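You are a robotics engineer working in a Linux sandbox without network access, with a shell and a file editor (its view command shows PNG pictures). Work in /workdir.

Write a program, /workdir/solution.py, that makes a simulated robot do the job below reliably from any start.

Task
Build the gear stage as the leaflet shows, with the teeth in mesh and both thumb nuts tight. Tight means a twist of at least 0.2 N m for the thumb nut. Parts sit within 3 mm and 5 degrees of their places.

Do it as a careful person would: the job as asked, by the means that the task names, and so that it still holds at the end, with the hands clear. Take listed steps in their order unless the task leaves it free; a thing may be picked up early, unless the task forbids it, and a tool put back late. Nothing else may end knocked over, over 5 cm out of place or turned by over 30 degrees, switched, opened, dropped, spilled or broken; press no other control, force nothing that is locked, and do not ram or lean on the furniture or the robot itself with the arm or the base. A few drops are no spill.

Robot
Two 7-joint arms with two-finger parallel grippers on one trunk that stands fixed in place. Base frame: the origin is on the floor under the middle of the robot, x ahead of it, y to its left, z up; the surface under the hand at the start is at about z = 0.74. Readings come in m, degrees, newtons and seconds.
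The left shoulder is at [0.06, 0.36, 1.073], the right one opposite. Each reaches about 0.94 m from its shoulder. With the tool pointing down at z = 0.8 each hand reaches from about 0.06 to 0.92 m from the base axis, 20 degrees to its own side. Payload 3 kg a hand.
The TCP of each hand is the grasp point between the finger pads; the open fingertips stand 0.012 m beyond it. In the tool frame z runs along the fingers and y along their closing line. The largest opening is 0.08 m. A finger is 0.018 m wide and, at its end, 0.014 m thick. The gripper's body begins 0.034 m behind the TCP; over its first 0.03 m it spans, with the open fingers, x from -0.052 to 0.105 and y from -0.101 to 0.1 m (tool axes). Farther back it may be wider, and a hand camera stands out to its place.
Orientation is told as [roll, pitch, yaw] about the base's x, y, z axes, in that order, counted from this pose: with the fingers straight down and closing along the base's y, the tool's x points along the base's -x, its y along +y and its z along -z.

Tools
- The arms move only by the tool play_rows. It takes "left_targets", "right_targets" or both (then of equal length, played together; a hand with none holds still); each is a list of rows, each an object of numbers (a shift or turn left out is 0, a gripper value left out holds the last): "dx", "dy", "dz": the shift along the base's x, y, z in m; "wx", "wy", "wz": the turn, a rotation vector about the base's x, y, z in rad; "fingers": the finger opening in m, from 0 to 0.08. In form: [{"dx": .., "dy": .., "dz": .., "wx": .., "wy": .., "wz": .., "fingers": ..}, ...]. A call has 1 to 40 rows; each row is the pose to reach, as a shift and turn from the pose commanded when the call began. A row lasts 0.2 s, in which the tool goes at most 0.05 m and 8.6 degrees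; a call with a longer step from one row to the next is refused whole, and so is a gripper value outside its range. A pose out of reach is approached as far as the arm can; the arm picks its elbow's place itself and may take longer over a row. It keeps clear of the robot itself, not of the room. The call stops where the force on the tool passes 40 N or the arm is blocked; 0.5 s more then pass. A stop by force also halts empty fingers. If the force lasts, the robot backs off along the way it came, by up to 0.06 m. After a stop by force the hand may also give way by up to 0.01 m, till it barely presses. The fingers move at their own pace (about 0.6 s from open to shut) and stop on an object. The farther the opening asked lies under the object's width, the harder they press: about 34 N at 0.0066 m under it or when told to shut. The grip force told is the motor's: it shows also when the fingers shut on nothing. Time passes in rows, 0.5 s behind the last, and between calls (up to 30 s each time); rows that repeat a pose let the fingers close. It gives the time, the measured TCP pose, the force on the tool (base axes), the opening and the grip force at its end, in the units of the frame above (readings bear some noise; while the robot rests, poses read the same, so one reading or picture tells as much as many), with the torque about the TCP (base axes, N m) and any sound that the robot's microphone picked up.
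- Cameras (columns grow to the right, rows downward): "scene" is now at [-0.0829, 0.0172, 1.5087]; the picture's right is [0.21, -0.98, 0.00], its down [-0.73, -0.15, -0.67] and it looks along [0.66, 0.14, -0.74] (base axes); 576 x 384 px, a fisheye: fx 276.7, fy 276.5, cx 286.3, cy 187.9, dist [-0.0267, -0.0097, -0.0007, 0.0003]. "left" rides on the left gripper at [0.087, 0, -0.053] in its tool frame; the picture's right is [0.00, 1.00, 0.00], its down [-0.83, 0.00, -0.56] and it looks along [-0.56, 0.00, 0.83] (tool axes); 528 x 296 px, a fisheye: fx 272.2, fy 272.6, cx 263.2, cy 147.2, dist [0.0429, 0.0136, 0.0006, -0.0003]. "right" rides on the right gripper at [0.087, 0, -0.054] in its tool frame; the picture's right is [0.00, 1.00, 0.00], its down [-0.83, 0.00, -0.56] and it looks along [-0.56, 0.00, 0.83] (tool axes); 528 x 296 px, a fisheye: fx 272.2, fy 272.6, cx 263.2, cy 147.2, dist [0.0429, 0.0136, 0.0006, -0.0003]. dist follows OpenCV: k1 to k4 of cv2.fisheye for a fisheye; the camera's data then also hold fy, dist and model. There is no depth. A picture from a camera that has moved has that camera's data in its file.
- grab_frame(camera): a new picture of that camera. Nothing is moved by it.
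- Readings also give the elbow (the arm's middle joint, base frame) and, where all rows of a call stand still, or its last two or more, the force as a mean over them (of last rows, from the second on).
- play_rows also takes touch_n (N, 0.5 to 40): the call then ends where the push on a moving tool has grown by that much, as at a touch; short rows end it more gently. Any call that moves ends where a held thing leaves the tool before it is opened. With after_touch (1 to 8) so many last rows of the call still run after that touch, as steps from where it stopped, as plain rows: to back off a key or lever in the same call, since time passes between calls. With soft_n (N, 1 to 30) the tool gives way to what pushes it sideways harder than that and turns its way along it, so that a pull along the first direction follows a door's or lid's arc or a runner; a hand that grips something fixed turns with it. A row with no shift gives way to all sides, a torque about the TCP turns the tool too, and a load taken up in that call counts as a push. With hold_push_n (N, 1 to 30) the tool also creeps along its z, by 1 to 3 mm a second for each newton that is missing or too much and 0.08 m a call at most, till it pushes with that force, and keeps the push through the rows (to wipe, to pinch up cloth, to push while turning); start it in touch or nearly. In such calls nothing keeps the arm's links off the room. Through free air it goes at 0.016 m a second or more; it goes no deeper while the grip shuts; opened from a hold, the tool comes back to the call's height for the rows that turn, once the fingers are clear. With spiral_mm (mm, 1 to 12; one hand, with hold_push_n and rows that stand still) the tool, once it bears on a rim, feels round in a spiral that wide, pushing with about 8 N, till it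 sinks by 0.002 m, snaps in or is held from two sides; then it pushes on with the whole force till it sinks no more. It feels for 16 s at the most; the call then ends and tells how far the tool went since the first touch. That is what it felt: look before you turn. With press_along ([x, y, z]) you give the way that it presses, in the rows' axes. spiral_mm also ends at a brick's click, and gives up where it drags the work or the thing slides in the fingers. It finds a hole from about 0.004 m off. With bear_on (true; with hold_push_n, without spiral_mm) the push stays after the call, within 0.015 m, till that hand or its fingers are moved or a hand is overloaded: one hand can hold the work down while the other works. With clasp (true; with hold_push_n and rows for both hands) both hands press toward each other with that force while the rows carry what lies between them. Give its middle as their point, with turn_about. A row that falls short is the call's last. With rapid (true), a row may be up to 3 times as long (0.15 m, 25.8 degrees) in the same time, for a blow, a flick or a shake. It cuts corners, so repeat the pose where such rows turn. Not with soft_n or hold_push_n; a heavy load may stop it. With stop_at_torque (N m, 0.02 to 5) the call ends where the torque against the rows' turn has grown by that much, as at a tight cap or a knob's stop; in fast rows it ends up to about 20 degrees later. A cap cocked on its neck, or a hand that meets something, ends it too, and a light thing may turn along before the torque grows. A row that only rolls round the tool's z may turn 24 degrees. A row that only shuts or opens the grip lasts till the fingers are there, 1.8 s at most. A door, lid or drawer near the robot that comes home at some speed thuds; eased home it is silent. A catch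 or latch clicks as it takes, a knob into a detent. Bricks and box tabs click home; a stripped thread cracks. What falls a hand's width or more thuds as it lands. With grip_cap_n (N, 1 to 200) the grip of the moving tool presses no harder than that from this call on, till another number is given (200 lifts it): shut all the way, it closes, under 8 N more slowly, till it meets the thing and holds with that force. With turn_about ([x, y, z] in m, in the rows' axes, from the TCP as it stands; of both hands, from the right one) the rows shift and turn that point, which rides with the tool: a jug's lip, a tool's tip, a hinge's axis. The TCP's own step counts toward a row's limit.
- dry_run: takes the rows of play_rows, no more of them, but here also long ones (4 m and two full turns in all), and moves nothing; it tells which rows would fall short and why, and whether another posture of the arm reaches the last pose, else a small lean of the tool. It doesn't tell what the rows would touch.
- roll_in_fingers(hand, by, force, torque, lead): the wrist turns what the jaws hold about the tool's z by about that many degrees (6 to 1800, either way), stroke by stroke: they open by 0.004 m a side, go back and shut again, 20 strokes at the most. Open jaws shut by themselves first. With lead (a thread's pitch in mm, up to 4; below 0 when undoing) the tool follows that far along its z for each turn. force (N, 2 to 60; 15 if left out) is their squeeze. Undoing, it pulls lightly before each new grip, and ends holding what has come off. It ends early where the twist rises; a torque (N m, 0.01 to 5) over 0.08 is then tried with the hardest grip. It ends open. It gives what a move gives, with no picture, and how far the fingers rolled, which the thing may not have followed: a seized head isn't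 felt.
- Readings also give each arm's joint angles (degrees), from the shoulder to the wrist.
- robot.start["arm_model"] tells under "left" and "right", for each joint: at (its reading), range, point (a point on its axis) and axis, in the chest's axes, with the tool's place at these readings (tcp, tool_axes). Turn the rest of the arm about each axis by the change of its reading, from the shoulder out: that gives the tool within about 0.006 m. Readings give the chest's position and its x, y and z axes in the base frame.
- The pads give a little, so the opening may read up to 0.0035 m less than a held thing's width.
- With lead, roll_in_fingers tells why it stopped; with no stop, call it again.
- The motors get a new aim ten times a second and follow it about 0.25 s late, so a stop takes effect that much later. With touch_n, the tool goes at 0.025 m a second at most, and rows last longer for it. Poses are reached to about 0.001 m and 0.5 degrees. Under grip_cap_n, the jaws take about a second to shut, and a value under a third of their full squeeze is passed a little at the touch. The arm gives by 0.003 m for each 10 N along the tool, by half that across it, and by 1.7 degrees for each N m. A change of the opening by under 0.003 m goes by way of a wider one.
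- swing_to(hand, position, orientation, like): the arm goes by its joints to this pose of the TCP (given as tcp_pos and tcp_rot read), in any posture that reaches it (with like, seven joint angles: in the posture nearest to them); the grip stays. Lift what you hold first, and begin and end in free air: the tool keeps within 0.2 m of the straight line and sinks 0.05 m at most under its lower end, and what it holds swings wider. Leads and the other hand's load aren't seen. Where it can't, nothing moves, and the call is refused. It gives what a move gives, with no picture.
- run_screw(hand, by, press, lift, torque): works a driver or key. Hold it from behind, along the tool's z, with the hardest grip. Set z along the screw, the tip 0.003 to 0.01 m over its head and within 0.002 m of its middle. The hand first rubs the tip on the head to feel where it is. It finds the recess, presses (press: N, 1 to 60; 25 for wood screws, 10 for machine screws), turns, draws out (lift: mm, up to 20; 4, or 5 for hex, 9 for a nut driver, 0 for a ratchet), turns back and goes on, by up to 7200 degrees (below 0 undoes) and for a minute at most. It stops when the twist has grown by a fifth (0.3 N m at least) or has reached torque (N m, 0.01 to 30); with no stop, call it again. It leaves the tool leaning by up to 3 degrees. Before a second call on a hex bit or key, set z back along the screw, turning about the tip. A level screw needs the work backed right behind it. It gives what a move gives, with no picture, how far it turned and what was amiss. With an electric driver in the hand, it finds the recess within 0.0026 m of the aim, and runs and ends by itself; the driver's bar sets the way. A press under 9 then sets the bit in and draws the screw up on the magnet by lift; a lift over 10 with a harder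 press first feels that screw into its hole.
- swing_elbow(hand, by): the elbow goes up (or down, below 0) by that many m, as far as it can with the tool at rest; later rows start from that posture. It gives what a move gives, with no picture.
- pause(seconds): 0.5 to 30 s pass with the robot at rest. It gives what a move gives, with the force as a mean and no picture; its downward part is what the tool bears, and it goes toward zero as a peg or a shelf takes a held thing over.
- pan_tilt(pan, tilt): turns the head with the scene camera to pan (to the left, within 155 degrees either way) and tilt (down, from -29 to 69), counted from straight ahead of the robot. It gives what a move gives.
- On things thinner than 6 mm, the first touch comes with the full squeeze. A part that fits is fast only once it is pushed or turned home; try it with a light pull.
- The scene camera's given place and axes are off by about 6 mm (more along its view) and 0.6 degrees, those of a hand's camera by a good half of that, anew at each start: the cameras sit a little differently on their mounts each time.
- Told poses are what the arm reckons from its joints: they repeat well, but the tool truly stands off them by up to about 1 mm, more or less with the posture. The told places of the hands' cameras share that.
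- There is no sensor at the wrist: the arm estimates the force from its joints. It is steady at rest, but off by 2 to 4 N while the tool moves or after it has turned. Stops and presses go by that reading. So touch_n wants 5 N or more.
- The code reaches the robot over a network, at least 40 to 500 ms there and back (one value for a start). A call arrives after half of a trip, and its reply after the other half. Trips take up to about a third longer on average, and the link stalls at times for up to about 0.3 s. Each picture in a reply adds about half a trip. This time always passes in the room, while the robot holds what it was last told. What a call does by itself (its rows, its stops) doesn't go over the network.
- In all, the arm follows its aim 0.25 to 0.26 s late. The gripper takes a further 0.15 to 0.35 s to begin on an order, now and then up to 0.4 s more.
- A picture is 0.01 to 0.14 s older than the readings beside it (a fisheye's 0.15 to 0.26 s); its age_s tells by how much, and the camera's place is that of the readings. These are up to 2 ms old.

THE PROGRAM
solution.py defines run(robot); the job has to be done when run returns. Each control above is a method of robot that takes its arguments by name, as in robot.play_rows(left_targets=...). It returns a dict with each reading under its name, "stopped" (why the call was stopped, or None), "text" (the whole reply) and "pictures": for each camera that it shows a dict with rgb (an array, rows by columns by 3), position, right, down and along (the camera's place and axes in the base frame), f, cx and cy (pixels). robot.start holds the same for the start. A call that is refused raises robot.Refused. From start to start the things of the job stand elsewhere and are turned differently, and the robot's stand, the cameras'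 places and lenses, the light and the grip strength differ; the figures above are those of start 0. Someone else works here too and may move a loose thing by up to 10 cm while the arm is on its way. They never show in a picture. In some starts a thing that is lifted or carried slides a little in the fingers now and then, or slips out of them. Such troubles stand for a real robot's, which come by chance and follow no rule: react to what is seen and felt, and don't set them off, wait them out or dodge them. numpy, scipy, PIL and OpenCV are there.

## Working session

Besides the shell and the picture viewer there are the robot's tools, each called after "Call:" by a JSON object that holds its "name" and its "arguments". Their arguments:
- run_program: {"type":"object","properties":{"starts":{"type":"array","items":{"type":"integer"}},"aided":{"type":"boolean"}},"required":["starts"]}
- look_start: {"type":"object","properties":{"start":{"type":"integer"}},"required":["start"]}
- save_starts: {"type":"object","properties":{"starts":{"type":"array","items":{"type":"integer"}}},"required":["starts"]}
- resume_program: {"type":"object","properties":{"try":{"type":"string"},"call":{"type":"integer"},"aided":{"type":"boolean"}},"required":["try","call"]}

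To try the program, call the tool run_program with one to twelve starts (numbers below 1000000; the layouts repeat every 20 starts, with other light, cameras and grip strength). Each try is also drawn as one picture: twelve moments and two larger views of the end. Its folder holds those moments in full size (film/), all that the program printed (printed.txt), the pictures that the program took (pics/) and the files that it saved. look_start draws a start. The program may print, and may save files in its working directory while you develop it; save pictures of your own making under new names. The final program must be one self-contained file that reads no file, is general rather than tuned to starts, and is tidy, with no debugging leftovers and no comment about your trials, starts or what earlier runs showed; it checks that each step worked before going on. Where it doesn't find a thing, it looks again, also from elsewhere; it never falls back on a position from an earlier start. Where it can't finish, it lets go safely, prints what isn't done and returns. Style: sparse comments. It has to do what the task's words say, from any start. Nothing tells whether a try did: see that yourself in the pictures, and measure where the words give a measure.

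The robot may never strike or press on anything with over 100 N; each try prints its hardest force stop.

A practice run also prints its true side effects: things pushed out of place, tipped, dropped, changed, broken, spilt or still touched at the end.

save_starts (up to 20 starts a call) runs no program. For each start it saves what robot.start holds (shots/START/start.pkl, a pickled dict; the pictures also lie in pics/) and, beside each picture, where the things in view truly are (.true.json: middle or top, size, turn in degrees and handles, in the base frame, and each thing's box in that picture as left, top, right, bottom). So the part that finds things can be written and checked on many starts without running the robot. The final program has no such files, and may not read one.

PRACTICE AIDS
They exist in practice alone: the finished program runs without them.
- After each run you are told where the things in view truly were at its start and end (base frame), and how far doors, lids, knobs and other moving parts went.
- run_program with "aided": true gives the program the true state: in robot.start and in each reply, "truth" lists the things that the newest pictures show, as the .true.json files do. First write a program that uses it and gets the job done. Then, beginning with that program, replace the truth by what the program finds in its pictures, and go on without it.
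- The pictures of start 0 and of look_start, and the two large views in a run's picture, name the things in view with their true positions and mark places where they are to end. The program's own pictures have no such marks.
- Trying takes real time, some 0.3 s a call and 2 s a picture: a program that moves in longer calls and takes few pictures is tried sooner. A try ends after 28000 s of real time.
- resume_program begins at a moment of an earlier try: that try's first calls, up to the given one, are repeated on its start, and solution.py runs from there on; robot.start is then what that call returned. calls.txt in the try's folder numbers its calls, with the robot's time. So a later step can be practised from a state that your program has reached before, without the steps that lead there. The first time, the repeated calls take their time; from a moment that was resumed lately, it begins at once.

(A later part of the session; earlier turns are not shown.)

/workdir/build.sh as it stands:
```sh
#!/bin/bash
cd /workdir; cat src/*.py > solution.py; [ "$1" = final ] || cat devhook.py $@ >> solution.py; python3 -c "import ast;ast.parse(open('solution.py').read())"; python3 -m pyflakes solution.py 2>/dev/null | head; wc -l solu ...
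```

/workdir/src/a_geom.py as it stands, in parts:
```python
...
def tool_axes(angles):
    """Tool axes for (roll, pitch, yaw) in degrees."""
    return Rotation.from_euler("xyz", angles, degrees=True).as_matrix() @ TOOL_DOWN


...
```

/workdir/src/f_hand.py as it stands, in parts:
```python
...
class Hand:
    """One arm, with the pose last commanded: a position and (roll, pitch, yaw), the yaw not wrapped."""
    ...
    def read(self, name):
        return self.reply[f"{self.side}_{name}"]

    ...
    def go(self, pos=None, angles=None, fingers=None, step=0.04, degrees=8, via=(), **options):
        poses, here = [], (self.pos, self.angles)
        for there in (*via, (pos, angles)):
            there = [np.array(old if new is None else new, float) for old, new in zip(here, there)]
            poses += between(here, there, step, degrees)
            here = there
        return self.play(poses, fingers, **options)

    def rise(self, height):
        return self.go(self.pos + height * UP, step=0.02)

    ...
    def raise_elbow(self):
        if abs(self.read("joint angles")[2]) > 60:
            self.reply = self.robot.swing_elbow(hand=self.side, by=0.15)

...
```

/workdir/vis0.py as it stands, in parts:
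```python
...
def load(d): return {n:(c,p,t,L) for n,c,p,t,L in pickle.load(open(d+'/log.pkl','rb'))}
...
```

```bash
cd /workdir && cat src/h_job.py
```

```text
def seat_of(kind, xy, foot):
    return Frame((*xy, foot + HALVES[kind]))


# The leaflet's steps: a kind of part, the places along the plate that take one, and the height of its foot there.
STEPS = [(kind, [seat_of(kind, (0, y), foot) for y in places]) for kind, places, foot in (
    ("pin", AXLES.values(), PIN_FOOT),
    ("pinion", [AXLES["motor"]], BUSH_TOP), ("short spacer", [AXLES["output"]], BUSH_TOP),
    ("double gear", [AXLES["middle"]], BUSH_TOP), ("output gear", [AXLES["output"]], BUSH_TOP + 0.011),
    ("long spacer", [AXLES["motor"]], BUSH_TOP + 0.010), ("short spacer", [AXLES["middle"]], BUSH_TOP + 0.021),
    ("bar", [0.0], SHOULDER), ("nut", STUDS, SHOULDER + 0.008))]
HOLDER_SEATS = [seat_of("pin", xy, BOARD_TOP) for xy in HOLDERS]
THREAD, THREAD_PITCH, STROKE, NUT_GRIP, TIGHT = 0.0075, 0.00125, 175, 28, 0.2
SEEN = 0.22


def family(kind):
    return ("long spacer", "short spacer") if "spacer" in kind else (kind,)


class Crew:
    """Both arms: one works while the other waits at its side."""

    def __init__(self, robot):
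        self.robot, self.hands = robot, [Hand(robot, side) for side in ("left", "right")]
        self.hand, self.out, self.kits, self.bench, self.hold = None, list(self.hands), {}, None, None

    def use(self, hand):
        self.park(but=hand)
        self.hand, self.out, self.bench.kit = hand, [hand], self.kits[hand]

    def park(self, but=None):
        for self.hand in [hand for hand in self.out if hand is not but]:
            self.travel((0.42, 0.62 * self.hand.sign, 1.04), (0, 0, 0))
            self.out.remove(self.hand)

    def handiest(self, point, goal=None):
        """The hand for a thing at the point that is to go to the goal."""
        def cost(hand):
            here, there = hand.strain(Frame([point, point if goal is None else goal], TOOL_DOWN))
            failures = sum(np.linalg.norm(pos - point) < 0.06 for pos, _ in hand.failed)
            return min(here, 5 + np.linalg.norm(point - hand.shoulder)) + min(there, 2) + 0.6 * failures + 0.1 * (hand is not self.hand)

        return min(self.hands, key=cost)

    def holding(self):
        return self.hold is not None and self.hand.grips(self.hold.width)

    def check_hold(self):
        if self.hold and not self.holding():
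            raise Trouble(f"the {self.hold.kind} is not in the fingers")

    def check(self, done, what):
        self.check_hold()
        if not done:
            raise Trouble(f"{what} ({self.hand.reply['stopped'] or 'out of reach'})")

    def cargo(self):
        return [self.hold.frame.out(RIMS[self.hold.kind])] if self.hold else []

    def travel(self, pos, angles, fingers=None):
        hand, goal = self.hand, (np.array(pos, float), np.array(angles, float))
        done = hand.go(*goal, via=route(hand, self.bench, goal, self.cargo()), fingers=fingers)
        if not done and (self.holding() or not self.hold):
            hand.failed.append(goal)
        self.check(done, "the way was not free")
        hand.raise_elbow()

    def lift(self):
        """Straight up, till the hand and what it holds are above the studs."""
        height = TABLE_Z + STUD_TOP + 0.02 - self.hand.tool.out(np.vstack([OPEN_HAND, *self.cargo()]))[:, 2].min()
        self.check(height < 0.002 or self.hand.rise(height), "the lift was stopped")

    def let_go(self):
        self.hand.grip(self.hand.read("opening") + 0.011)
        self.hold = None

    def look_at(self, point, looks, taken=(), **options):
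        for _ in range(3):
            pose = viewpoint(self.hand, self.bench, point, looks, taken, **options)
            try:
                self.travel(*pose, fingers=0.08)
                return self.hand.look()
            except Trouble as trouble:
                print(trouble)
                self.lift()
        raise Trouble(f"no look at {np.round(point, 2)}")

    def shift_kit(self, kit):
        change = kit.times(self.bench.kit.inverse())
        self.kits = {hand: change.times(old) for hand, old in self.kits.items()}
        self.bench.kit = kit


class Finder(Crew):
    """Finds the kit, the leaflet and the parts."""

    def __init__(self, robot):
        super().__init__(robot)
        self.hints = []

    def find_kit(self):
        views = []
        for x, pitch in ((0.42, 5), (0.52, -5), (0.36, 15)):
            for hand in self.hands:
                hand.go((x, 0.25 * hand.sign, 1.1), (0, pitch, 0), fingers=0.08, via=[(np.append(hand.pos[:2], 1.08), None)])
            views += [hand.look() for hand in self.hands]
            kit_score, kit = locate(KIT_OUTLINE, kit_probes(), views, (0.52, 0), (0.2, 0.3))
            leaflet_score, leaflet = locate(LEAFLET_OUTLINE, leaflet_probes(), views, kit.out((0.31, 0, 0)), (0.12, 0.3))
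            if kit_score > 0.65 and leaflet_score > 0.4:
                self.bench, self.kits = Bench(kit, leaflet), dict.fromkeys(self.hands, kit)
                return
        raise Stuck("the kit and its leaflet were not found")

    def overview(self, heading):
        """Views of this hand's half of the table."""
        sign = self.hand.sign
        points = self.bench.kit.out([(x, y * sign, BOARD_TOP) for x, y in ((-0.04, 0.3), (0.2, 0.3), (0.2, 0.09), (-0.04, 0.09))])
        return [self.look_at(point, FAR_LOOKS, heading=heading * sign) for point in points]

    def calibrate(self, views):
        plate = self.bench.kit.out((0, 0, PLATE_TOP))
        for looks in (NEAR_LOOKS[:3], NEAR_LOOKS[3:]):
            views = views + [self.look_at(plate, looks, heading=self.hand.sign * yaw) for yaw in (30, -45, -120, -195)]
            score, self.kits[self.hand] = calibrate(views, self.bench.kit)
            if score > 0.35:
                return
        raise Stuck("the gear plate is not clearly seen")

    def take_stock(self):
        self.find_kit()
        views = []
        for hand in self.hands[::-1]:
            self.use(hand)
            views += self.overview(0)
            self.calibrate(views[-4:])
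        bench = self.bench
        bench.kit = self.kits[self.hand]
        bench.leaflet = fit_level(LEAFLET_OUTLINE, views[1:3] + views[5:7], bench.leaflet, 0.004)[1]
        self.note([Part("pin", bench.kit.times(seat), 1.0) for seat in HOLDER_SEATS], 3)
        self.note([Part("bar", bench.kit.times(seat_of("bar", (BAR_X, 0), BAR_REST)), 1.0)], 1)
        spots = self.table_spots()
        spots = spots[fixture_solids(bench.kit)[0].distance(raised(spots, TABLE_Z + 0.01)) > 0.005]
        for kind, count in (("output gear", 1), ("double gear", 1), ("pinion", 1), ("short spacer", 3), ("nut", 2)):
            self.note(self.scan(kind, views, spots, count + 2), count)

    def refit_kit(self):
        """Looks where the plate is now, since the board may have been shifted."""
        plate, views = self.bench.kit.out((0, 0, PLATE_TOP)), []
        self.use(self.handiest(plate))
        for _ in range(3):
            views.append(self.look_at(plate, NEAR_LOOKS, views))
        score, kit = fit_level(KIT_OUTLINE, [view.without(self.bench.parts()) for view in views], self.bench.kit, 0.003)
        if score < 0.3:
            score, kit = locate(KIT_OUTLINE, kit_probes(), views + self.overview(0), plate, 0.12)
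            score -= 0.3
        if score >= 0.3:
            self.shift_kit(kit)

    def table_spots(self):
        spots = self.bench.kit.out(raised(grid((TABLE_X - 0.07, 0), np.subtract(TABLE_HALF, (0.074, 0.1))), 0.015))
        local = self.bench.leaflet.into(spots)
        reached = np.isfinite([hand.strain(Frame(spots + (shift, 0, 0), TOOL_DOWN)) for hand in self.hands for shift in (0, -0.08)])
        return spots[((local[:, 0] < 0) | (np.abs(local[:, 1]) > LEAFLET_HALF)) & reached.any(0), :2]

    def note(self, parts, count):
        """Keeps all as hints, and the likely ones as things in the way."""
        self.hints = parts + self.hints
        self.bench.loose += [part for rank, part in enumerate(parts) if rank < count or part.score > SEEN]

    def forget(self, part):
        self.hints = [other for other in self.hints if other is not part]
        self.bench.loose = [other for other in self.bench.loose if other is not part]

    def sockets(self, kind):
        """The frames, in the kit's, where a part of that kind could stand in a hole or on a pin or stud."""
        def stack(y):
            return [(name, seat) for name, seat in self.bench.built if abs(seat.pos[1] - y) < 0.001]

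        if kind == "pin":
            return HOLDER_SEATS + [seat for seat in STEPS[0][1] if not stack(seat.pos[1])]
        if kind == "bar":
            return STEPS[-2][1]
        if kind == "nut":
            return [seat for seat in STEPS[-1][1] if not stack(seat.pos[1])]
        feet = {y: max([BUSH_TOP] + [seat.pos[2] + HALVES[name] for name, seat in stack(y) if name != "pin"]) for y in AXLES.values()}
        return [seat_of(kind, (0, y), foot) for y, foot in {**feet, **dict.fromkeys(STUDS, SHOULDER)}.items()]

    def scan(self, kind, views, spots, most, close=False):
        """New parts of the kind's family near the spots, the likeliest first."""
        bench = self.bench
        relief, found = bench.relief(), []
        others = fixture_solids(bench.kit)[1:] + prints(bench.kit) + leaflet_solids(bench.leaflet)[:1] + bench.parts()
        others = others + borders(bench.kit) if kind == "pin" else [] if close else others
        masked = [view.without(others) for view in views]
        for name in family(kind):
            found += [Part(name, rested(name, frame, relief), score) for score, frame in search(name, masked, relief, spots, most)]
            for frame in map(bench.kit.times, self.sockets(name)):
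                near = showing(views, frame.pos[None])
                taken = any(np.linalg.norm(part.frame.pos - frame.pos) < 0.01 for part in bench.loose)
                if near and not taken and np.linalg.norm(spots - frame.pos[:2], axis=1).min() < 0.005:
                    score, frame = fit_standing(name, near, frame)
                    found += [Part(name, frame, score + 0.05)] if score > SEEN - 0.05 else []
        parts = []
        for part in sorted(found, key=lambda part: -part.score):
            if all(np.linalg.norm(part.frame.pos - other.frame.pos) > 0.015 for other in parts):
                parts.append(part)
        return parts[:most]

    def look_around(self, kind, point):
        point = np.append(point[:2], TABLE_Z + 0.015)
        self.use(self.handiest(point))
        views = [self.look_at(point, FAR_LOOKS)]
        views.append(self.look_at(point, FAR_LOOKS, views))
        spots = self.table_spots()
        self.note(self.scan(kind, views, spots[np.linalg.norm(spots - point[:2], axis=1) < 0.14], 2), 0)

    def survey(self, kind, heading):
        views = []
        for hand in sorted(self.hands, key=lambda hand: hand is not self.hand):
            self.use(hand)
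            views += self.overview(heading)
        self.note(self.scan(kind, views, self.table_spots(), 3), 0)

    def inspect(self, hint):
        """The part that close looks from two sides show at the hint, or None."""
        views, point = [], hint.frame.pos
        for _ in range(4):
            views.append(self.look_at(point, NEAR_LOOKS, views, but=hint))
            if len(views) > 1:
                self.forget(hint)
                parts = self.scan(hint.kind, views[-2:], grid(point, 0.018, 0.003), 1, close=True)
                if not parts or parts[0].score < 0.1:
                    return None
                if parts[0].score > SEEN + 0.05 and fit_standing(parts[0].kind, views[-1:], parts[0].frame)[0] > 0.1:
                    self.note(parts, 1)
                    return parts[0]
        return None

    def nearest_seat(self, seats, part):
        return min(seats, key=lambda seat: np.linalg.norm(self.bench.kit.out(seat.pos) - part.frame.pos))

    def find(self, kind, seats):
        """A part of that kind, seen from close by the hand that is best placed to take it to one of the seats."""
        checked = []
        for heading in (None, 0, -60, 50):
            if heading is not None:
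                self.survey(kind, heading)
            while hints := [part for part in self.hints if part.kind in family(kind) and part not in checked]:
                hint = min(hints, key=lambda part: part.kind != kind)
                expected = hint in self.bench.loose
                self.use(self.handiest(hint.frame.pos, self.bench.kit.out(self.nearest_seat(seats, hint).pos)))
                part = self.inspect(hint)
                if part is None and expected:
                    self.look_around(kind, hint.frame.pos)
                elif part and part.kind == kind:
                    return part
                checked.append(part)
        raise Stuck(f"no {kind} was found")


class Builder(Finder):
    """Picks the parts up and puts them in their places."""

    def __init__(self, robot):
        super().__init__(robot)
        self.undone = [kind for kind, seats in STEPS for _ in seats]

    def reach_for(self, part):
        """Brings the open fingers round a part; returns the hold that they will have."""
        hand, grasp = self.hand, choose_grasp(self.hand, self.bench, part)
        if grasp is None:
            hand.failed.append((part.frame.pos, hand.angles))
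            raise Trouble(f"the {hand.side} hand cannot grip it where it lies")
        pos, angles = grasp.pose
        self.travel(pos + 0.07 * UP, angles, fingers=grasp.opening)
        self.check(hand.go(pos + 0.03 * UP, step=0.02), "the way down was not free")
        if hand.feel(pos[2]):
            hand.rise(0.0007)
            if hand.pos[2] > pos[2] + 0.003:
                hand.failed.append(grasp.pose)
                raise Trouble("the fingers met something on their way down")
        self.forget(part)
        return grasp.hold

    def pick(self, part):
        hand = self.hand
        self.hold = self.reach_for(part)
        hand.grip(0.0)
        self.check_hold()
        step = way_out(self.bench, self.hold, hand.tool)
        self.check(not step.any() or hand.go(hand.pos + step), "it is caught")
        self.lift()

    def reckon(self, view):
        """Updates the hold by a view of the fingers."""
        score, frame = fit_held(self.hold.kind, view, self.hold.frame)
        if score > 0.1:
            self.hold = self.hold._replace(frame=frame)

    def follow_kit(self, view):
        held = solids_of(self.hold.kind, view.tool.times(self.hold.frame))
        views, kit = [view.without(self.bench.parts() + held)], self.bench.kit
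        score, fit = fit_level(KIT_OUTLINE, views, kit, 0.003)
        if score > 0.3 and score > borne_out(KIT_OUTLINE, views, kit[None], 0)[0] + 0.2:
            self.shift_kit(fit)

    def insert(self, seat, mouth):
        """Lowers the held part till it stands at the seat; at the height of the mouth its hole or its foot must find its way."""
        hand, kind, first = self.hand, self.hold.kind, self.hold
        pose = plan_seating(hand, self.bench, first, self.bench.kit.times(seat))
        if pose is None:
            raise Trouble("it cannot be put in as it is held")
        depth = mouth - (seat.pos[2] - HALVES[kind])
        self.travel(pose[0] + (depth + 0.022) * UP, pose[1])
        view = hand.look()
        self.reckon(view)
        self.follow_kit(view)
        goal = self.bench.kit.times(seat)
        axes = goal.times(Frame((0, 0, 0), self.bench.kit.axes.T @ tool_axes(pose[1]) @ first.frame.axes)).axes @ self.hold.frame.axes.T
        angles = hand.stances(Frame([pose[0]], [axes]))[0][0]
        pos, lowest = goal.pos - axes @ self.hold.frame.pos, (goal.pos - axes @ first.frame.pos)[2]
        self.check(hand.go(pos + (depth + 0.008) * UP, angles, step=0.01), "the way down was not free")
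        searches = 0
        for _ in range(12):
            hand.feel(min(lowest, pos[2]) - 0.003)
            self.check_hold()
            if hand.tool.out(self.hold.frame.pos)[2] > goal.pos[2] + 0.002:
                self.reckon(hand.look())
            short = hand.tool.out(self.hold.frame.pos)[2] - goal.pos[2]
            if short < 0.002:
                return
            if "gear" in kind and short < 0.013:
                hand.rise(0.0025)
                hand.go(angles=hand.angles + (0, 0, 2.2))
            elif searches < 2:
                searches += 1
                hand.play([(hand.pos, hand.angles)] * 3, hold_push_n=10, spiral_mm=2 + 2 * searches, press_along=[0, 0, -1])
            else:
                break
        raise Trouble(f"it stops {short * 1000:.0f} mm above its place")

    def lay_down(self):
        """Sets the held part down where it can be gripped anew from above."""
        hand, hold, bench = self.hand, self.hold, self.bench
        if hold.kind == "pin":
            seats = [seat for seat in HOLDER_SEATS if clearance(bench.kit.out([seat.pos]), bench.parts()) > 0.01]
            seats = [seat for seat in seats if plan_seating(hand, bench, hold, bench.kit.times(seat))]
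            if seats:
                self.insert(seats[0], HOLDER_TOP)
                return self.leave(bench.kit.out(seats[0].pos))
        pose = plan_laying(hand, bench, hold, laying(hold, True)[1] < laying(hold, False)[1] - 20, self.hands)
        if pose is None:
            raise Stuck(f"there is no room to set the {hold.kind} down")
        self.travel(pose[0] + 0.06 * UP, pose[1])
        self.check(hand.go(pose[0] + 0.016 * UP, step=0.02), "the way down was not free")
        hand.feel(pose[0][2] - 0.003, force=6)
        return self.leave(hand.tool.out(hold.frame.pos))

    def leave(self, pos):
        part = Part(self.hold.kind, Frame(pos), 1.0)
        self.let_go()
        self.note([part], 1)
        return part

    def turn_nut(self, degrees, pos, pace):
        """Grips the nut, turns it clockwise and lets go; returns the twist that the letting go relieved."""
        hand, width = self.hand, GRIPS["nut"][1]
        hand.grip(0.0, grip_cap_n=NUT_GRIP)
        if not hand.grips(width):
            raise Trouble("it is not between the fingers")
        self.check(hand.go(pos, hand.angles - (0, 0, degrees), degrees=pace), "the turn was stopped")
        wound = hand.read("ft_torque")[2]
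        hand.grip(width + 0.011)
        return wound - hand.read("ft_torque")[2]

    def screw(self, seat, height):
        """Runs the nut between the open fingers down from that height, till they slip on it, and measures its twist."""
        hand, sink, twist = self.hand, THREAD_PITCH * STROKE / 360, 0.0
        low = np.append(hand.pos[:2], TABLE_Z + seat.pos[2] + GRIPS["nut"][0])
        start = (0, 0, hand.easy_yaw(low) + STROKE / 2)
        for _ in range(4):
            self.check(hand.go(low + height * UP, start), "the turn was stopped")
            for level in np.arange(height, -0.001, -sink):
                self.check(hand.go(angles=start, degrees=22), "the turn was stopped")
                self.turn_nut(STROKE, low + max(level - sink, 0) * UP, 22)
            # The fingers bear the most twist on a flat of the knurl, so short turns try every phase.
            for _ in range(14):
                twist = max(twist, self.turn_nut(2.3, low, 1.2))
                if twist > TIGHT + 0.02:
                    return
            height = 0.001
        if twist < TIGHT / 2:
            raise Trouble("it does not get tight")
        if twist < TIGHT:
            print(f"Not sure that a nut is tight: the fingers slip on it at {twist:.2f} N m.")

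    def seated(self, part):
        """Whether a look, or more from other sides, shows the part where it was left."""
        views = [self.hand.look()]
        while True:
            score, frame = fit_standing(part.kind, views, part.frame)
            off = frame.pos - part.frame.pos
            if score > 0.12 and np.hypot(*off[:2]) < 0.0025 and -0.004 < off[2] < 0.0025:
                return True
            if len(views) == 3:
                return False
            views.append(self.look_at(part.frame.pos, NEAR_LOOKS, views, but=part))

    def attempt(self, kind, seats):
        """Fetches a part and brings it nearer to its place; returns the seat if it is now there."""
        part = self.find(kind, seats)
        seat, height = self.nearest_seat(seats, part), THREAD * (kind == "nut")
        off, upright = self.bench.kit.into(part.frame.pos) - seat.pos, lean_of(part.frame.axis) < 1
        if not upright or np.hypot(*off[:2]) > 0.0025 or off[2] > height + 0.002:
            self.pick(part)
            if not self.hold.plain or not upright and kind in ("nut", *family("spacer")):
                self.lay_down()
                return self.lift()
            mouth = BUSH_TOP if kind == "pin" else STUD_TOP if kind in ("bar", "nut") else PIN_TOP
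            self.insert(seat.nudged([0, 0, height, 0, 0, 0]), mouth)
            part = self.leave(self.bench.kit.out(seat.pos))
        elif kind == "nut":
            self.reach_for(part)
            part, height = Part(kind, self.bench.kit.times(seat), 1.0), max(off[2], 0)
            self.note([part], 1)
        if kind == "nut":
            self.screw(seat, height)
        self.lift()
        if not self.seated(part):
            raise Trouble("it is not seen in its place")
        self.forget(part)
        return seat

    def recover(self):
        """Leaves the hand empty and clear, and looks for what may have moved."""
        lost, place = None if self.holding() else self.hold, self.hand.pos
        if lost:
            self.let_go()
        self.lift()
        if self.hold:
            self.lay_down()
            self.lift()
        if lost:
            self.look_around(lost.kind, place)
        else:
            self.refit_kit()

    def install(self, kind, seats):
        upset = False
        for _ in range(10):
            try:
                if upset:
                    self.recover()
                upset, seat = False, self.attempt(kind, seats)
                if seat:
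                    return seat
            except (Trouble, self.robot.Refused) as trouble:
                print(f"{kind}: {trouble}")
                upset = True
        raise Stuck(f"the {kind} would not go in its place")

    def build(self):
        self.take_stock()
        for kind, seats in STEPS:
            free = list(seats)
            while free:
                seat = self.install(kind, free)
                free.remove(seat)
                self.bench.built.append((kind, seat))
                self.undone.remove(kind)

    def finish(self):
        """Sets down what is still held and takes the hands clear."""
        def set_down():
            if self.holding():
                self.lift()
                self.lay_down()

        def open_fingers():
            if self.hold:
                self.let_go()

        for step in (set_down, open_fingers, self.lift, self.park) if self.bench and self.hand else ():
            try:
                step()
            except (Stuck, Trouble, self.robot.Refused) as problem:
                print(problem)


def run(robot):
    builder = Builder(robot)
    try:
        builder.build()
        print("The gear stage is built.")
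    except (Stuck, Trouble, robot.Refused) as problem:
        print(f"Stopped: {problem}. Not in place: {', '.join(builder.undone)}.")
    finally:
        builder.finish()
```

```bash
cd /workdir && cat devhook.py dev.py evalpins.py droppins.py; ls runs
```

```text
import pickle, time, traceback, resource
LOG, PICS = open("log.txt", "w"), []
def log(*a):
    print(*[np.round(x, 4) if isinstance(x, (np.ndarray, float, np.floating)) else x for x in a], file=LOG, flush=True)
np.set_printoptions(suppress=True, linewidth=200)
TRUTH, NAMES = {}, {'pinion': 'brass pinion', 'nut': 'thumb nut', 'pin': 'axle pin', 'bar': 'bridge bar'}
def truth_of(kind, pos):
    T = [t for t in TRUTH.get('now') or [] if t['name'] == NAMES.get(kind, kind)]
    if not T: return ''
    t = min(T, key=lambda t: np.linalg.norm(t['centre'] - pos))
    return 'err %s tilt %s' % (np.round((pos - t['centre']) * 1e3, 1), t['tilt'])
class Spy:
    def __init__(s, r): s.r, s.start, s.Refused, s.n, s.t, s.last = r, r.start, r.Refused, 0, 0, r.start
    def __getattr__(s, name):
        def call(**k):
            s.n += 1; out = getattr(s.r, name)(**k); s.t = out.get('t', s.t)
            if name == 'grab_frame':
                TRUTH['now'] = out.get('truth'); side = k['camera']
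                PICS.append(('%d' % s.n, side, out['pictures'][side], out.get('truth'), {a: b for a, b in s.last.items() if a not in ('pictures', 'text', 'truth', 'arm_model')}))
                log('   #%d pic %d %s' % (s.n, len(PICS) - 1, side))
            else:
                s.last = out; side = k.get('hand') or ('left' if 'left_targets' in k else 'right')
                opts = {a: b for a, b in k.items() if 'targets' not in a}; extra = [l for l in out['text'].split('\n') if not l.startswith(('t:', 'left_', 'right_', 'chest', 'head', 'left joints', 'right joints', 'stops so far'))]
                log('   #%d t%.0f' % (s.n, s.t), side[0], opts or '', *[out[side + '_' + a] for a in ('tcp_pos', 'tcp_rot', 'opening', 'ft_force')], 'q3', out[side + '_joint angles'][2], ' | '.join(extra)[:400])
            return out
        return call
def spy(owner, name, show):
    f = owner[name] if isinstance(owner, dict) else getattr(owner, name)
    def g(*a, **k):
        t = time.process_time(); r = f(*a, **k); log(name.upper(), *show(r, *a), 'cpu %.1f' % (time.process_time() - t)); return r
    owner.__setitem__(name, g) if isinstance(owner, dict) else setattr(owner, name, g)
def pt(p): return '%s %.2f %s lean %.0f %s' % (p.kind, p.score, np.round(p.frame.pos, 4), lean_of(p.frame.axis), truth_of(p.kind, p.frame.pos))
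GL = globals()
spy(GL, 'locate', lambda r, *a: (r[0], r[1].pos, r[1].yaw))
spy(GL, 'calibrate', lambda r, v, k: (r[0], r[1].pos, r[1].yaw, 'mount', (v[0].eye.mount.pos - v[0].eye.told.pos) * 1e3, truth_of('gear plate', r[1].pos), MOUNTS.__setitem__(len(MOUNTS), (v[0].eye.mount.pos, v[0].eye.mount.axes, r[1].pos, r[1].axes))))
MOUNTS = {}
spy(Finder, 'scan', lambda r, s, kind, *a: (kind, *['\n      ' + pt(p) for p in r]))
spy(GL, 'choose_grasp', lambda g, h, b, p: (h.side, p.kind) + ((g.cost, g.hold.plain, g.hold.frame.pos, g.opening, *g.pose) if g else (None,)))
spy(GL, 'fit_held', lambda r, kind, v, h: (kind, r[0], (r[1].pos - h.pos) * 1e3, 'tip %.1f' % np.degrees(np.arccos(min(1, r[1].axis @ h.axis))), truth_of(kind, v.tool.out(r[1].pos))))
spy(GL, 'fit_standing', lambda r, kind, v, f: (kind, len(v), r[0], (r[1].pos - f.pos) * 1e3, truth_of(kind, r[1].pos)))
_follow = Builder.follow_kit
def follow(s, view):
    views, kit = [view.without(s.bench.parts() + solids_of(s.hold.kind, view.tool.times(s.hold.frame)))], s.bench.kit
    score, fit = fit_level(KIT_OUTLINE, views, kit, 0.003)
    log('KIT', score, float(borne_out(KIT_OUTLINE, views, kit[None], 0)[0]), (fit.pos - kit.pos) * 1e3, fit.yaw - kit.yaw); _follow(s, view)
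Builder.follow_kit = follow
spy(Builder, 'turn_nut', lambda r, s, d, *a: (d, r))
spy(Finder, 'refit_kit', lambda r, s: (s.bench.kit.pos, s.bench.kit.yaw))
_attempt = Builder.attempt
def attempt(s, kind, seats):
    log('ATTEMPT', kind, 't', s.robot.t)
    try: r = _attempt(s, kind, seats)
    except Trouble as e: log('TROUBLE', kind, e); raise
    log('DONE' if r else 'AGAIN', kind); return r
Builder.attempt = attempt
_run = run
def run(robot):
    r = Spy(robot)
    try: _run(r)
    except Exception: log(traceback.format_exc()); print(traceback.format_exc()[-600:])
    print('t %.0f calls %d pics %d cpu %.0f mem %d' % (r.t, r.n, len(PICS), time.process_time(), resource.getrusage(0).ru_maxrss // 1024))
    pickle.dump((PICS, MOUNTS), open('log.pkl', 'wb'))
import glob,pickle,time,sys,os,json
src=''.join(open(f).read() for f in sorted(glob.glob('/workdir/src/*.py')))
exec(compile(src,'ALL','exec'),globals())
np.set_printoptions(precision=2,suppress=True,linewidth=160)
DIRS={int(d.split('start')[1]):d for d in sorted(glob.glob('/workdir/runs/008_*')+glob.glob('/workdir/runs/009_*')+glob.glob('/workdir/runs/010_*'))}
NAMES={'brass pinion':'pinion','thumb nut':'nut','axle pin':'pin','bridge bar':'bar'}
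class Log:
    def __init__(s,k,mounts=True):
        s.k=k; s.L=pickle.load(open(DIRS[k]+'/log.pkl','rb')); s.eyes={}; s.c={}
        for n,side,p,t,r in s.L: s.eyes.setdefault(side,None); s.eyes[side]=s.eyes[side] or Eye(p)
        s.truth={}
        for n,side,p,t,r in s.L:
            for o in t or []:
                if o['name'] in('gear plate','gear stage leaflet'): s.truth.setdefault(o['name'],o)
        s.kit=Frame(s.truth['gear plate']['centre'][:2]+[0.74])
        lf=s.truth['gear stage leaflet']; A=yawed(lf['yaw']+90); s.leaf=Frame(np.array(lf['centre'][:2]+[0.74])-0.0965*A[:,0],A)
        s.kits={}
        f='/workdir/tmp/cal%d.pkl'%k
        if mounts and os.path.exists(f):
            for side,(m,kit) in pickle.load(open(f,'rb')).items(): s.eyes[side].mount=Frame(*m); s.kits[side]=Frame(*kit)
    def view(s,i):
        if i not in s.c:
            n,side,p,t,r=s.L[i]; v=View(p,s.eyes[side],r[side+'_tcp_pos'],r[side+'_opening']); v.name,v.side,v.truth,v.r,v.p=n,side,t,r,p; s.c[i]=v
        return s.c[i]
    def views(s,pre,side=None): return [s.view(i) for i,l in enumerate(s.L) if l[0].startswith(pre) and side in(None,l[1])]
def draw(v,items,centre=None,half=None,z=3,camera=None):
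    cam=camera or v.camera
    im=cv2.resize(v.image,None,fx=z,fy=z,interpolation=cv2.INTER_CUBIC)
    for o,f,*col in items:
        loc=cam.inverse().times(f); e=loc.inverse().pos
        sh=o.shown(e[None])[0]
        for u in (v.pixels(loc.out(o.middle[sh]))+0.5)*z-0.5:
            if np.abs(u).max()<1e4: cv2.circle(im,tuple(np.round(u*8).astype(int)),8 if z>1 else 4,col[0] if col else (0,255,0),-1,cv2.LINE_AA,3)
    if centre is not None:
        c=(v.pixels(cam.into(centre))*z).astype(int); h=int(round(half*z)); im=cv2.copyMakeBorder(im,h,h,h,h,0); c=np.clip(c,0,np.array(v.SIZE)*z-2).astype(int); im=im[c[1]:c[1]+2*h,c[0]:c[0]+2*h]
    return np.ascontiguousarray(im[::-1,::-1])
def sheet(ims,cols,f='/workdir/tmp/a.png'):
    ims=list(ims)
    while len(ims)%cols: ims.append(ims[0]*0)
    cv2.imwrite(f,np.vstack([np.hstack(ims[i:i+cols]) for i in range(0,len(ims),cols)])[...,::-1])
def label(im,t): return cv2.putText(im,t,(3,14),0,0.45,(255,255,0),1,cv2.LINE_AA)
def ortho(v,frame,z,x0,x1,y0,y1,res):
    xs=np.arange(x1,x0,-res); ys=np.arange(y1,y0,-res)
    X=np.stack(np.broadcast_arrays(xs[:,None],ys[None,:],z),-1)
    uv=np.float32(v.pixels(v.camera.into(frame.out(X))))
    return cv2.remap(v.image,uv,None,cv2.INTER_CUBIC), lookup(v.field(0),uv)[...,3]
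def gridded(im,x0,x1,y0,y1,res,step=0.01):
    o=im.copy()
    for x in np.arange(np.ceil(x0/step),np.floor(x1/step)+1):
        r=int(round((x1-x*step)/res)); cv2.line(o,(0,r),(im.shape[1],r),(0,255,0),1); cv2.putText(im,'%d'%round(x*step*1e3),(2,r-2),0,0.4,(255,255,0))
    for y in np.arange(np.ceil(y0/step),np.floor(y1/step)+1):
        c=int(round((y1-y*step)/res)); cv2.line(o,(c,0),(c,im.shape[0]),(0,255,0),1); cv2.putText(im,'%d'%round(y*step*1e3),(c+2,12),0,0.4,(255,255,0))
    return cv2.addWeighted(im,.8,o,.2,0)
def true_frame(t,kit=None):
    return Frame(t['centre'],yawed(t['yaw']))
def scenery(G,kit,pins=False):
    return fixture_solids(kit)+ground_solids(kit)[1:]+solids_of('bar',Frame(kit.out([BAR_X,0,0.025])))+[Cylinder(kit,xy,0.005,0,0.067) for xy in HOLDERS]
def tilt_of(kind,f):
    a=float(lean_of(f.axis)); return a if 'gear' in kind or kind=='nut' else min(a,180-a)
def heldframe(v):
    if v.name.startswith('heldpin'): kind,dz='pin',0.024
    else: kind=' '.join(v.name.split()[1:-1]); dz=float(v.name.split()[-1])
    return NAMES.get(kind,kind),Frame((0,0,dz),TOOL_DOWN)
class Run:
    def __init__(s,d):
        s.P,M=pickle.load(open('/workdir/runs/'+d+'/log.pkl','rb')); s.eyes={}; s.kits={}
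        for n,side,p,t,r in s.P[:2]: s.eyes[side]=Eye(p)
        for side,m in zip(('right','left'),list(M.values())[-2:]): s.eyes[side].mount=Frame(*m[:2]); s.kits[side]=Frame(*m[2:])
        import re
        l=[l for l in open('/workdir/runs/'+d+'/log.txt') if l.startswith('LOCATE')][1]; v=[float(x) for x in re.findall(r'-?\d+\.\d*',l)]
        s.leaf=Frame(v[1:4],yawed(v[4]))
    def view(s,i):
        n,side,p,t,r=s.P[i]; v=View(p,s.eyes[side],r[side+'_tcp_pos'],r[side+'_opening']); v.name,v.side,v.truth,v.r=n,side,t,r; return v
    def bench(s,side,n):
        b=Bench(s.kits[side],s.leaf); b.built=[(k,seat) for k,seats in STEPS for seat in seats][:n]; return b
class Stub:
    def __init__(s,k): s.start=pickle.load(open('/workdir/shots/%d/start.pkl'%(k%20),'rb'))
def finder(R,k,side,n):
    F=Builder(Stub(k)); F.bench=R.bench(side,n); F.hand=F.hands[side=='right']; F.kits={h:R.kits[h.side] for h in F.hands}; return F
def loose_from_truth(truth,skip=()):
    out=[]
    for t in truth:
        kind=NAMES.get(t['name'],t['name'])
        if kind in KINDS and kind not in skip: out.append(Part(kind,Frame(t['centre'],yawed(t['yaw']+90) if kind=='bar' else np.eye(3)),1.0))
    return out
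def ptx(p,truth):
    T=[t for t in truth if NAMES.get(t['name'],t['name'])==p.kind]; t=min(T,key=lambda t:np.linalg.norm(t['centre']-p.frame.pos)) if T else None
    e=(p.frame.pos-t['centre'])*1e3 if t else np.full(3,99.)
    return '%.2f %s lean %.0f %s'%(p.score,np.round(p.frame.pos,3).tolist(),lean_of(p.frame.axis),'TRUE %s tilt %s'%(np.round(e,1),t['tilt']) if np.linalg.norm(e)<15 else 'false')
def samples(pattern='*'):
    import re
    for d in sorted(glob.glob('/workdir/runs/%s/log.txt'%pattern)):
        S=[l for l in open(d) if l.startswith('SAMPLE')]
        if S:
            name=d.split('/')[-2]; R=Run(name)
            for l in S:
                m=re.match(r'SAMPLE (\d+) (\d+) (.*)',l); yield R,int(name.split('start')[1]),int(m.group(1)),int(m.group(2)),eval(m.group(3))
exec(open('/workdir/dev.py').read())
def per(p,vs,F): 
    b=F.bench; others=fixture_solids(b.kit)[1:]+prints(b.kit)+leaflet_solids(b.leaflet)[:1]+b.parts()+borders(b.kit)
    return str([round(float(likeness('pin',[v.without(others)],p.frame[None],0)[0]),2) for v in vs])
def case(R,k,far,near,T,built=0):
    vs=[R.view(i) for i in far]; F=finder(R,k,vs[0].side,built)
    truth=sum([p[3] for p in R.P[2:18]],[]); truth=list({(t['name'],round(t['centre'][0],2),round(t['centre'][1],2)):t for t in truth}.values())
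    F.bench.loose=loose_from_truth(truth,('pin',)); now=[t for v in vs for t in v.truth if t['name']=='axle pin']+[T]
    F.bench.loose+=loose_from_truth([t for t in now if t['tilt']==0 and abs(t['centre'][2]-0.778)<0.002 and np.linalg.norm(np.subtract(t['centre'],T['centre']))>0.01])
    spots=F.table_spots(); spots=spots[np.linalg.norm(spots-T['centre'][:2],axis=1)<0.25]
    t=time.time(); r=F.scan('pin',vs,spots,4); print(k,far,'%.1f'%(time.time()-t),*['\n      '+ptx(p,now)+per(p,vs,F) for p in r if p.score>0.15])
    for pr in near:
        vs=[R.view(i) for i in pr]
        r=F.scan('pin',vs,grid(np.array(T['centre'])+0.003,0.018,0.003),1,close=True); print('   close',*[ptx(p,[T])+per(p,vs,F) for p in r])
R=Run('016_start42'); T=dict(name='axle pin',centre=[0.642,0.061,0.754],tilt=90)
for far in ([31,32],[59,60],[53,54],[66,67]): case(R,42,far,[],T,2)
for R,k,a,b,T in samples('017*'): case(R,k,[a,a+1],[[a+2,a+3],[a+3,a+4]],T)

def _run(robot):
    B = Builder(robot); B.take_stock(); bench = B.bench; kit = bench.kit
    rng = np.random.default_rng(int(abs(robot.start['left_tcp_pos'][0]) * 1e4))
    pins = [p for p in bench.loose if p.kind == 'pin']
    def true_pins(): return [t for t in TRUTH['now'] or [] if t['name'] == 'axle pin']
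    known = [p.frame.pos for p in pins]
    def drop(goal):
        hand = B.hand
        poses, here = [], (hand.pos, hand.angles)
        for there in route(hand, bench, goal, B.cargo()):
            poses += between(here, there, 0.04, 8); here = there
        k = max(1, int(len(poses) * rng.uniform(0.35, 1.0)))
        start, rows = tool_axes(hand.angles), []
        for i, (pos, ang) in enumerate(poses[:22]):
            spin = Rotation.from_matrix(tool_axes(ang) @ start.T).as_rotvec()
            rows.append(dict(zip(("dx", "dy", "dz", "wx", "wy", "wz"), map(float, (*(pos - hand.pos), *spin))), fingers=0.03 if i >= k - 2 else 0.0))
        hand.reply = robot.play_rows(left_targets=rows); hand.resync(); B.hold = None
        robot.pause(seconds=2)
        return poses[min(k, len(poses) - 1)][0]
    def find_true(place):
        for point in [place] + list(kit.out([(0.05, 0.2, 0), (0.05, -0.15, 0), (0.2, 0, 0), (-0.08, 0.1, 0), (0.1, 0.4, 0)])):
            try: v = B.look_at(np.append(point[:2], 0.755), FAR_LOOKS)
            except Trouble: continue
            T = [t for t in true_pins() if all(np.linalg.norm(t['centre'] - k) > 0.004 for k in known)]
            if T: return T[0], v
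        return None, None
    for n in range(3):
        part = pins[n]; B.use(B.hands[0]); B.pick(part); known = [k for k in known if k is not part.frame.pos]
        for rep in range(3):
            seat = kit.out((0, rng.uniform(-0.05, 0.05), 0.137)) if rep == 0 else kit.out((rng.uniform(-0.1, 0.2), rng.uniform(-0.05, 0.36), 0.137 if rep == 0 else 0.11))
            try:
                place = drop((seat, B.hand.angles * (0, 0, 1)))
                t, v = find_true(place)
                print('drop at', np.round(kit.into(place), 2), '->', t and (np.round(kit.into(t['centre']), 3), t['yaw'], t['tilt']))
                if not t: break
                c = np.array(t['centre']); first = len(PICS) - 1
                vs = [v, B.look_at(c + (0.03, -0.03, 0), FAR_LOOKS, [v])]; near = []
                for _ in range(3): near.append(B.look_at(c + rng.normal(0, 0.003, 3), NEAR_LOOKS, near))
                log('SAMPLE', first, len(PICS), t)
                a = np.radians(t['yaw']); tl = np.radians(t['tilt'])
                part = Part('pin', Frame(c, axes_along(np.array([-np.sin(a) * np.sin(tl), np.cos(a) * np.sin(tl), np.cos(tl)]))), 1.0)
                B.note([part], 1)
                if rep == 2 or t['tilt'] < 80: known.append(c); break
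                holds = [Hold('pin', Frame((0, 0, 0.005), turn((0, np.radians(s * 90), 0)) @ TOOL_DOWN), 0.01, False) for s in (1, -1)]
                g = plan_grasp(B.hand, bench, part, holds, [0, 0])
                if g is None: known.append(c); break
                globals()['choose_grasp'], keep = (lambda *a: g), choose_grasp
                try: B.pick(part)
                finally: globals()['choose_grasp'] = keep
            except Trouble as e:
                print(e); B.hold = None; B.let_go(); B.lift(); known.append(c); break
002_start1
004_start0
005_start0
006_start5
007_start5
008_start20
008_start22
009_start21
009_start23
009_start24
009_start25
009_start26
009_start27
009_start28
009_start29
009_start30
010_start31
010_start32
010_start33
010_start34
010_start35
010_start36
010_start37
010_start38
010_start39
011_start44
012_start44
013_start44
014_start44
015_start26
015_start5
016_start26
016_start40
016_start41
016_start42
016_start51
016_start55
017_start43
017_start49
017_start52
017_start57
```

```bash
cd /workdir && grep -n "ATTEMPT output" runs/016_start41/log.txt | head -2; awk '/ATTEMPT output/{c++} c==1' runs/016_start41/log.txt | cut -c1-330 | head -24; python3 - <<'E'
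import pickle,numpy as np
s=pickle.load(open('shots/1/start.pkl','rb'))
m=s['arm_model']['right']
for k,v in m.items(): print(k,np.round(v,3).tolist())
E
```

```text
243:ATTEMPT output gear t 319.1
ATTEMPT output gear t 319.1
   #150 t323 l  [0.3203, -0.3355, 0.8465] [0.1, 0.1, -105.1] 0.08 [-1.5, 0.8, 0.9] q3 36.6 
   #151 pic 46 left
   #152 t328 l  [0.2879, -0.3488, 0.8465] [0.2, 0.1, -52.3] 0.08 [-2.1, -1.4, 2.7] q3 76.6 left hand out of reach, approached as far as the arm can: row 8 (row 8: the arm would meet the other arm; short by 0.005 m and 8.0 degrees)
   #153 t329 l  [0.2879, -0.3487, 0.8465] [0.2, 0.1, -52.4] 0.08 [-2.1, -1.2, 2.4] q3 76.6 left hand out of reach, approached as far as the arm can: row 1 (row 1: the arm would meet the other arm; short by 0.018 m and 0.0 degrees)
TROUBLE output gear the lift was stopped (out of reach)
   #154 t330 l  [0.288, -0.3487, 0.8465] [0.2, 0.1, -52.4] 0.08 [-1.6, -1.1, 2.4] q3 76.6 left hand out of reach, approached as far as the arm can: row 1 (row 1: the arm would meet the other arm; short by 0.018 m and 0.0 degrees)
   #155 t331 l  [0.288, -0.3487, 0.8465] [0.2, 0.1, -52.4] 0.08 [-1.7, -0.6, 2.4] q3 76.6 left hand out of reach, approached as far as the arm can: row 1 (row 1: the arm would meet the other arm; short by 0.018 m and 0.0 degrees)
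   #156 t332 l  [0.288, -0.3487, 0.8465] [0.2, 0.1, -52.4] 0.08 [-1.6, -0.9, 2.7] q3 76.6 left hand out of reach, approached as far as the arm can: row 1 (row 1: the arm would meet the other arm; short by 0.018 m and 0.0 degrees)
   #157 t333 l  [0.288, -0.3487, 0.8465] [0.2, 0.1, -52.4] 0.08 [-1.5, -0.7, 2.9] q3 76.6 left hand out of reach, approached as far as the arm can: row 1 (row 1: the arm would meet the other arm; short by 0.018 m and 0.0 degrees)
   #158 t334 l  [0.288, -0.3487, 0.8465] [0.2, 0.1, -52.4] 0.08 [-1.5, -1.1, 2.9] q3 76.6 left hand out of reach, approached as far as the arm can: row 1 (row 1: the arm would meet the other arm; short by 0.018 m and 0.0 degrees)
   #159 t335 l  [0.288, -0.3487, 0.8465] [0.2, 0.1, -52.4] 0.08 [-1.6, -1.2, 2.3] q3 76.6 left hand out of reach, approached as far as the arm can: row 1 (row 1: the arm would meet the other arm; short by 0.018 m and 0.0 degrees)
   #160 t336 l  [0.288, -0.3487, 0.8465] [0.2, 0.1, -52.4] 0.08 [-2.1, -1.3, 2.1] q3 76.6 left hand out of reach, approached as far as the arm can: row 1 (row 1: the arm would meet the other arm; short by 0.018 m and 0.0 degrees)
   #161 t338 l  [0.288, -0.3487, 0.8465] [0.2, 0.1, -52.4] 0.08 [-2.0, -1.6, 1.9] q3 76.6 left hand out of reach, approached as far as the arm can: row 1 (row 1: the arm would meet the other arm; short by 0.018 m and 0.0 degrees)
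   #162 t339 l  [0.288, -0.3487, 0.8465] [0.2, 0.1, -52.4] 0.08 [-1.8, -1.8, 1.9] q3 76.6 left hand out of reach, approached as far as the arm can: row 1 (row 1: the arm would meet the other arm; short by 0.018 m and 0.0 degrees)
   #163 t340 l  [0.288, -0.3487, 0.8465] [0.2, 0.1, -52.4] 0.08 [-1.6, -1.6, 2.0] q3 76.6 left hand out of reach, approached as far as the arm can: row 1 (row 1: the arm would meet the other arm; short by 0.018 m and 0.0 degrees)
   #164 t346 l  [0.4043, 0.5035, 1.0168] [-0.2, 0.1, -6.4] 0.08 [-2.9, -1.2, 2.8] q3 114.3 
   #165 t348 l  [0.4204, 0.6195, 1.0394] [-0.1, 0.2, -0.2] 0.08 [-3.7, -4.0, 2.4] q3 112.3 
   #166 t349 l {'hand': 'left', 'by': 0.15} [0.421, 0.619, 1.0401] [0.0, 0.2, -0.2] 0.08 [-4.6, -1.8, 2.2] q3 112.0 
at [1.89, -33.08, -0.13, 146.31, -0.13, 66.68, 1.7]
range [[-164.0, 164.0], [-99.0, 99.0], [-164.0, 164.0], [6.0, 174.0], [-164.0, 164.0], [-33.0, 179.0], [-209.0, 119.0]]
point [[0.06, -0.36, 0.0], [0.06, -0.36, 0.0], [-0.112, -0.366, 0.265], [-0.043, -0.364, 0.31], [0.342, -0.352, 0.234], [0.342, -0.352, 0.234], [0.43, -0.349, 0.127]]
axis [[0.0, 0.0, 1.0], [-0.033, 1.0, 0.0], [-0.546, -0.018, 0.838], [-0.031, 1.0, 0.001], [0.918, 0.029, -0.394], [-0.032, 1.0, -0.001], [0.002, -0.001, -1.0]]Traceback (most recent call last):
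  File "<stdin>", line 4, in <module>
    return _wrapfunc(a, 'round', decimals=decimals, out=out)
    return _wrapit(obj, method, *args, **kwds)
    result = getattr(arr, method)(*args, **kwds)
numpy._core._exceptions._UFuncOutputCastingError: Cannot cast ufunc 'multiply' output from dtype('float64') to dtype('bool') with casting rule 'same_kind'
```

View /workdir/shots/1/pics/000_scene.png

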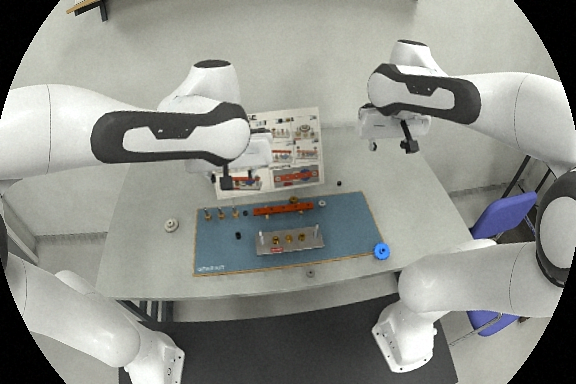

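```bash
cd /workdir && cat > probe.py <<'E'

def _run(robot):
    L, R = Hand(robot, 'left'), Hand(robot, 'right')
    def dry(h, poses):
        start, rows = tool_axes(h.angles), []
        for pos, angles in poses:
            spin = Rotation.from_matrix(tool_axes(angles) @ start.T).as_rotvec()
            rows.append(dict(zip(("dx", "dy", "dz", "wx", "wy", "wz"), map(float, (*(np.array(pos) - h.pos), *spin)))))
        return robot.r.dry_run(**{h.side + '_targets': rows})
    R.go((0.42, -0.62, 1.04), (0, 0, 0)); L.go((0.45, -0.1, 1.0), (0, 0, -90))
    first = True
    for park in ((0.42, -0.62, 1.04), (0.2, -0.8, 1.04)):
        R.go(park)
        for x, y in ((0.31, -0.37), (0.28, -0.33), (0.27, -0.25), (0.33, -0.42)):
            out = []
            for yaw in (-250, -210, -170, -130, -90, -50, -10):
                r = dry(L, [((0.45, -0.1, 1.0), (0, 0, (yaw - 90) / 2)), ((0.45, -0.1, 1.0), (0, 0, yaw)), ((x, y, 0.9), (0, 0, yaw)), ((x, y, 0.76), (0, 0, yaw))])
                if first: print(r['text'][:500], list(r)); first = False
                out.append('other' if 'other arm' in r['text'] else 'short' if 'short by' in r['text'] else 'ok')
            print('left', park[:2], x, y, out)
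    L.go((0.42, 0.62, 1.04), (0, 0, 0))
    for x, y in ((0.31, -0.37), (0.28, -0.33), (0.26, -0.3)):
        for yaw in (0, 120):
            R.go((0.45, -0.3, 0.95), (0, 0, yaw)); R.raise_elbow(); q = R.read('joint angles')[2]
            ok = R.go((x, y, 0.80), via=[((x, y, 0.87), None)])
            print('right', x, y, yaw, 'q3 before', q, ok, R.read('joint angles'), R.read('elbow'), [l for l in R.reply['text'].split('\n') if 'reach' in l])
            R.rise(0.08)
E
./build.sh probe.py
```

```text
1675 solution.py
```

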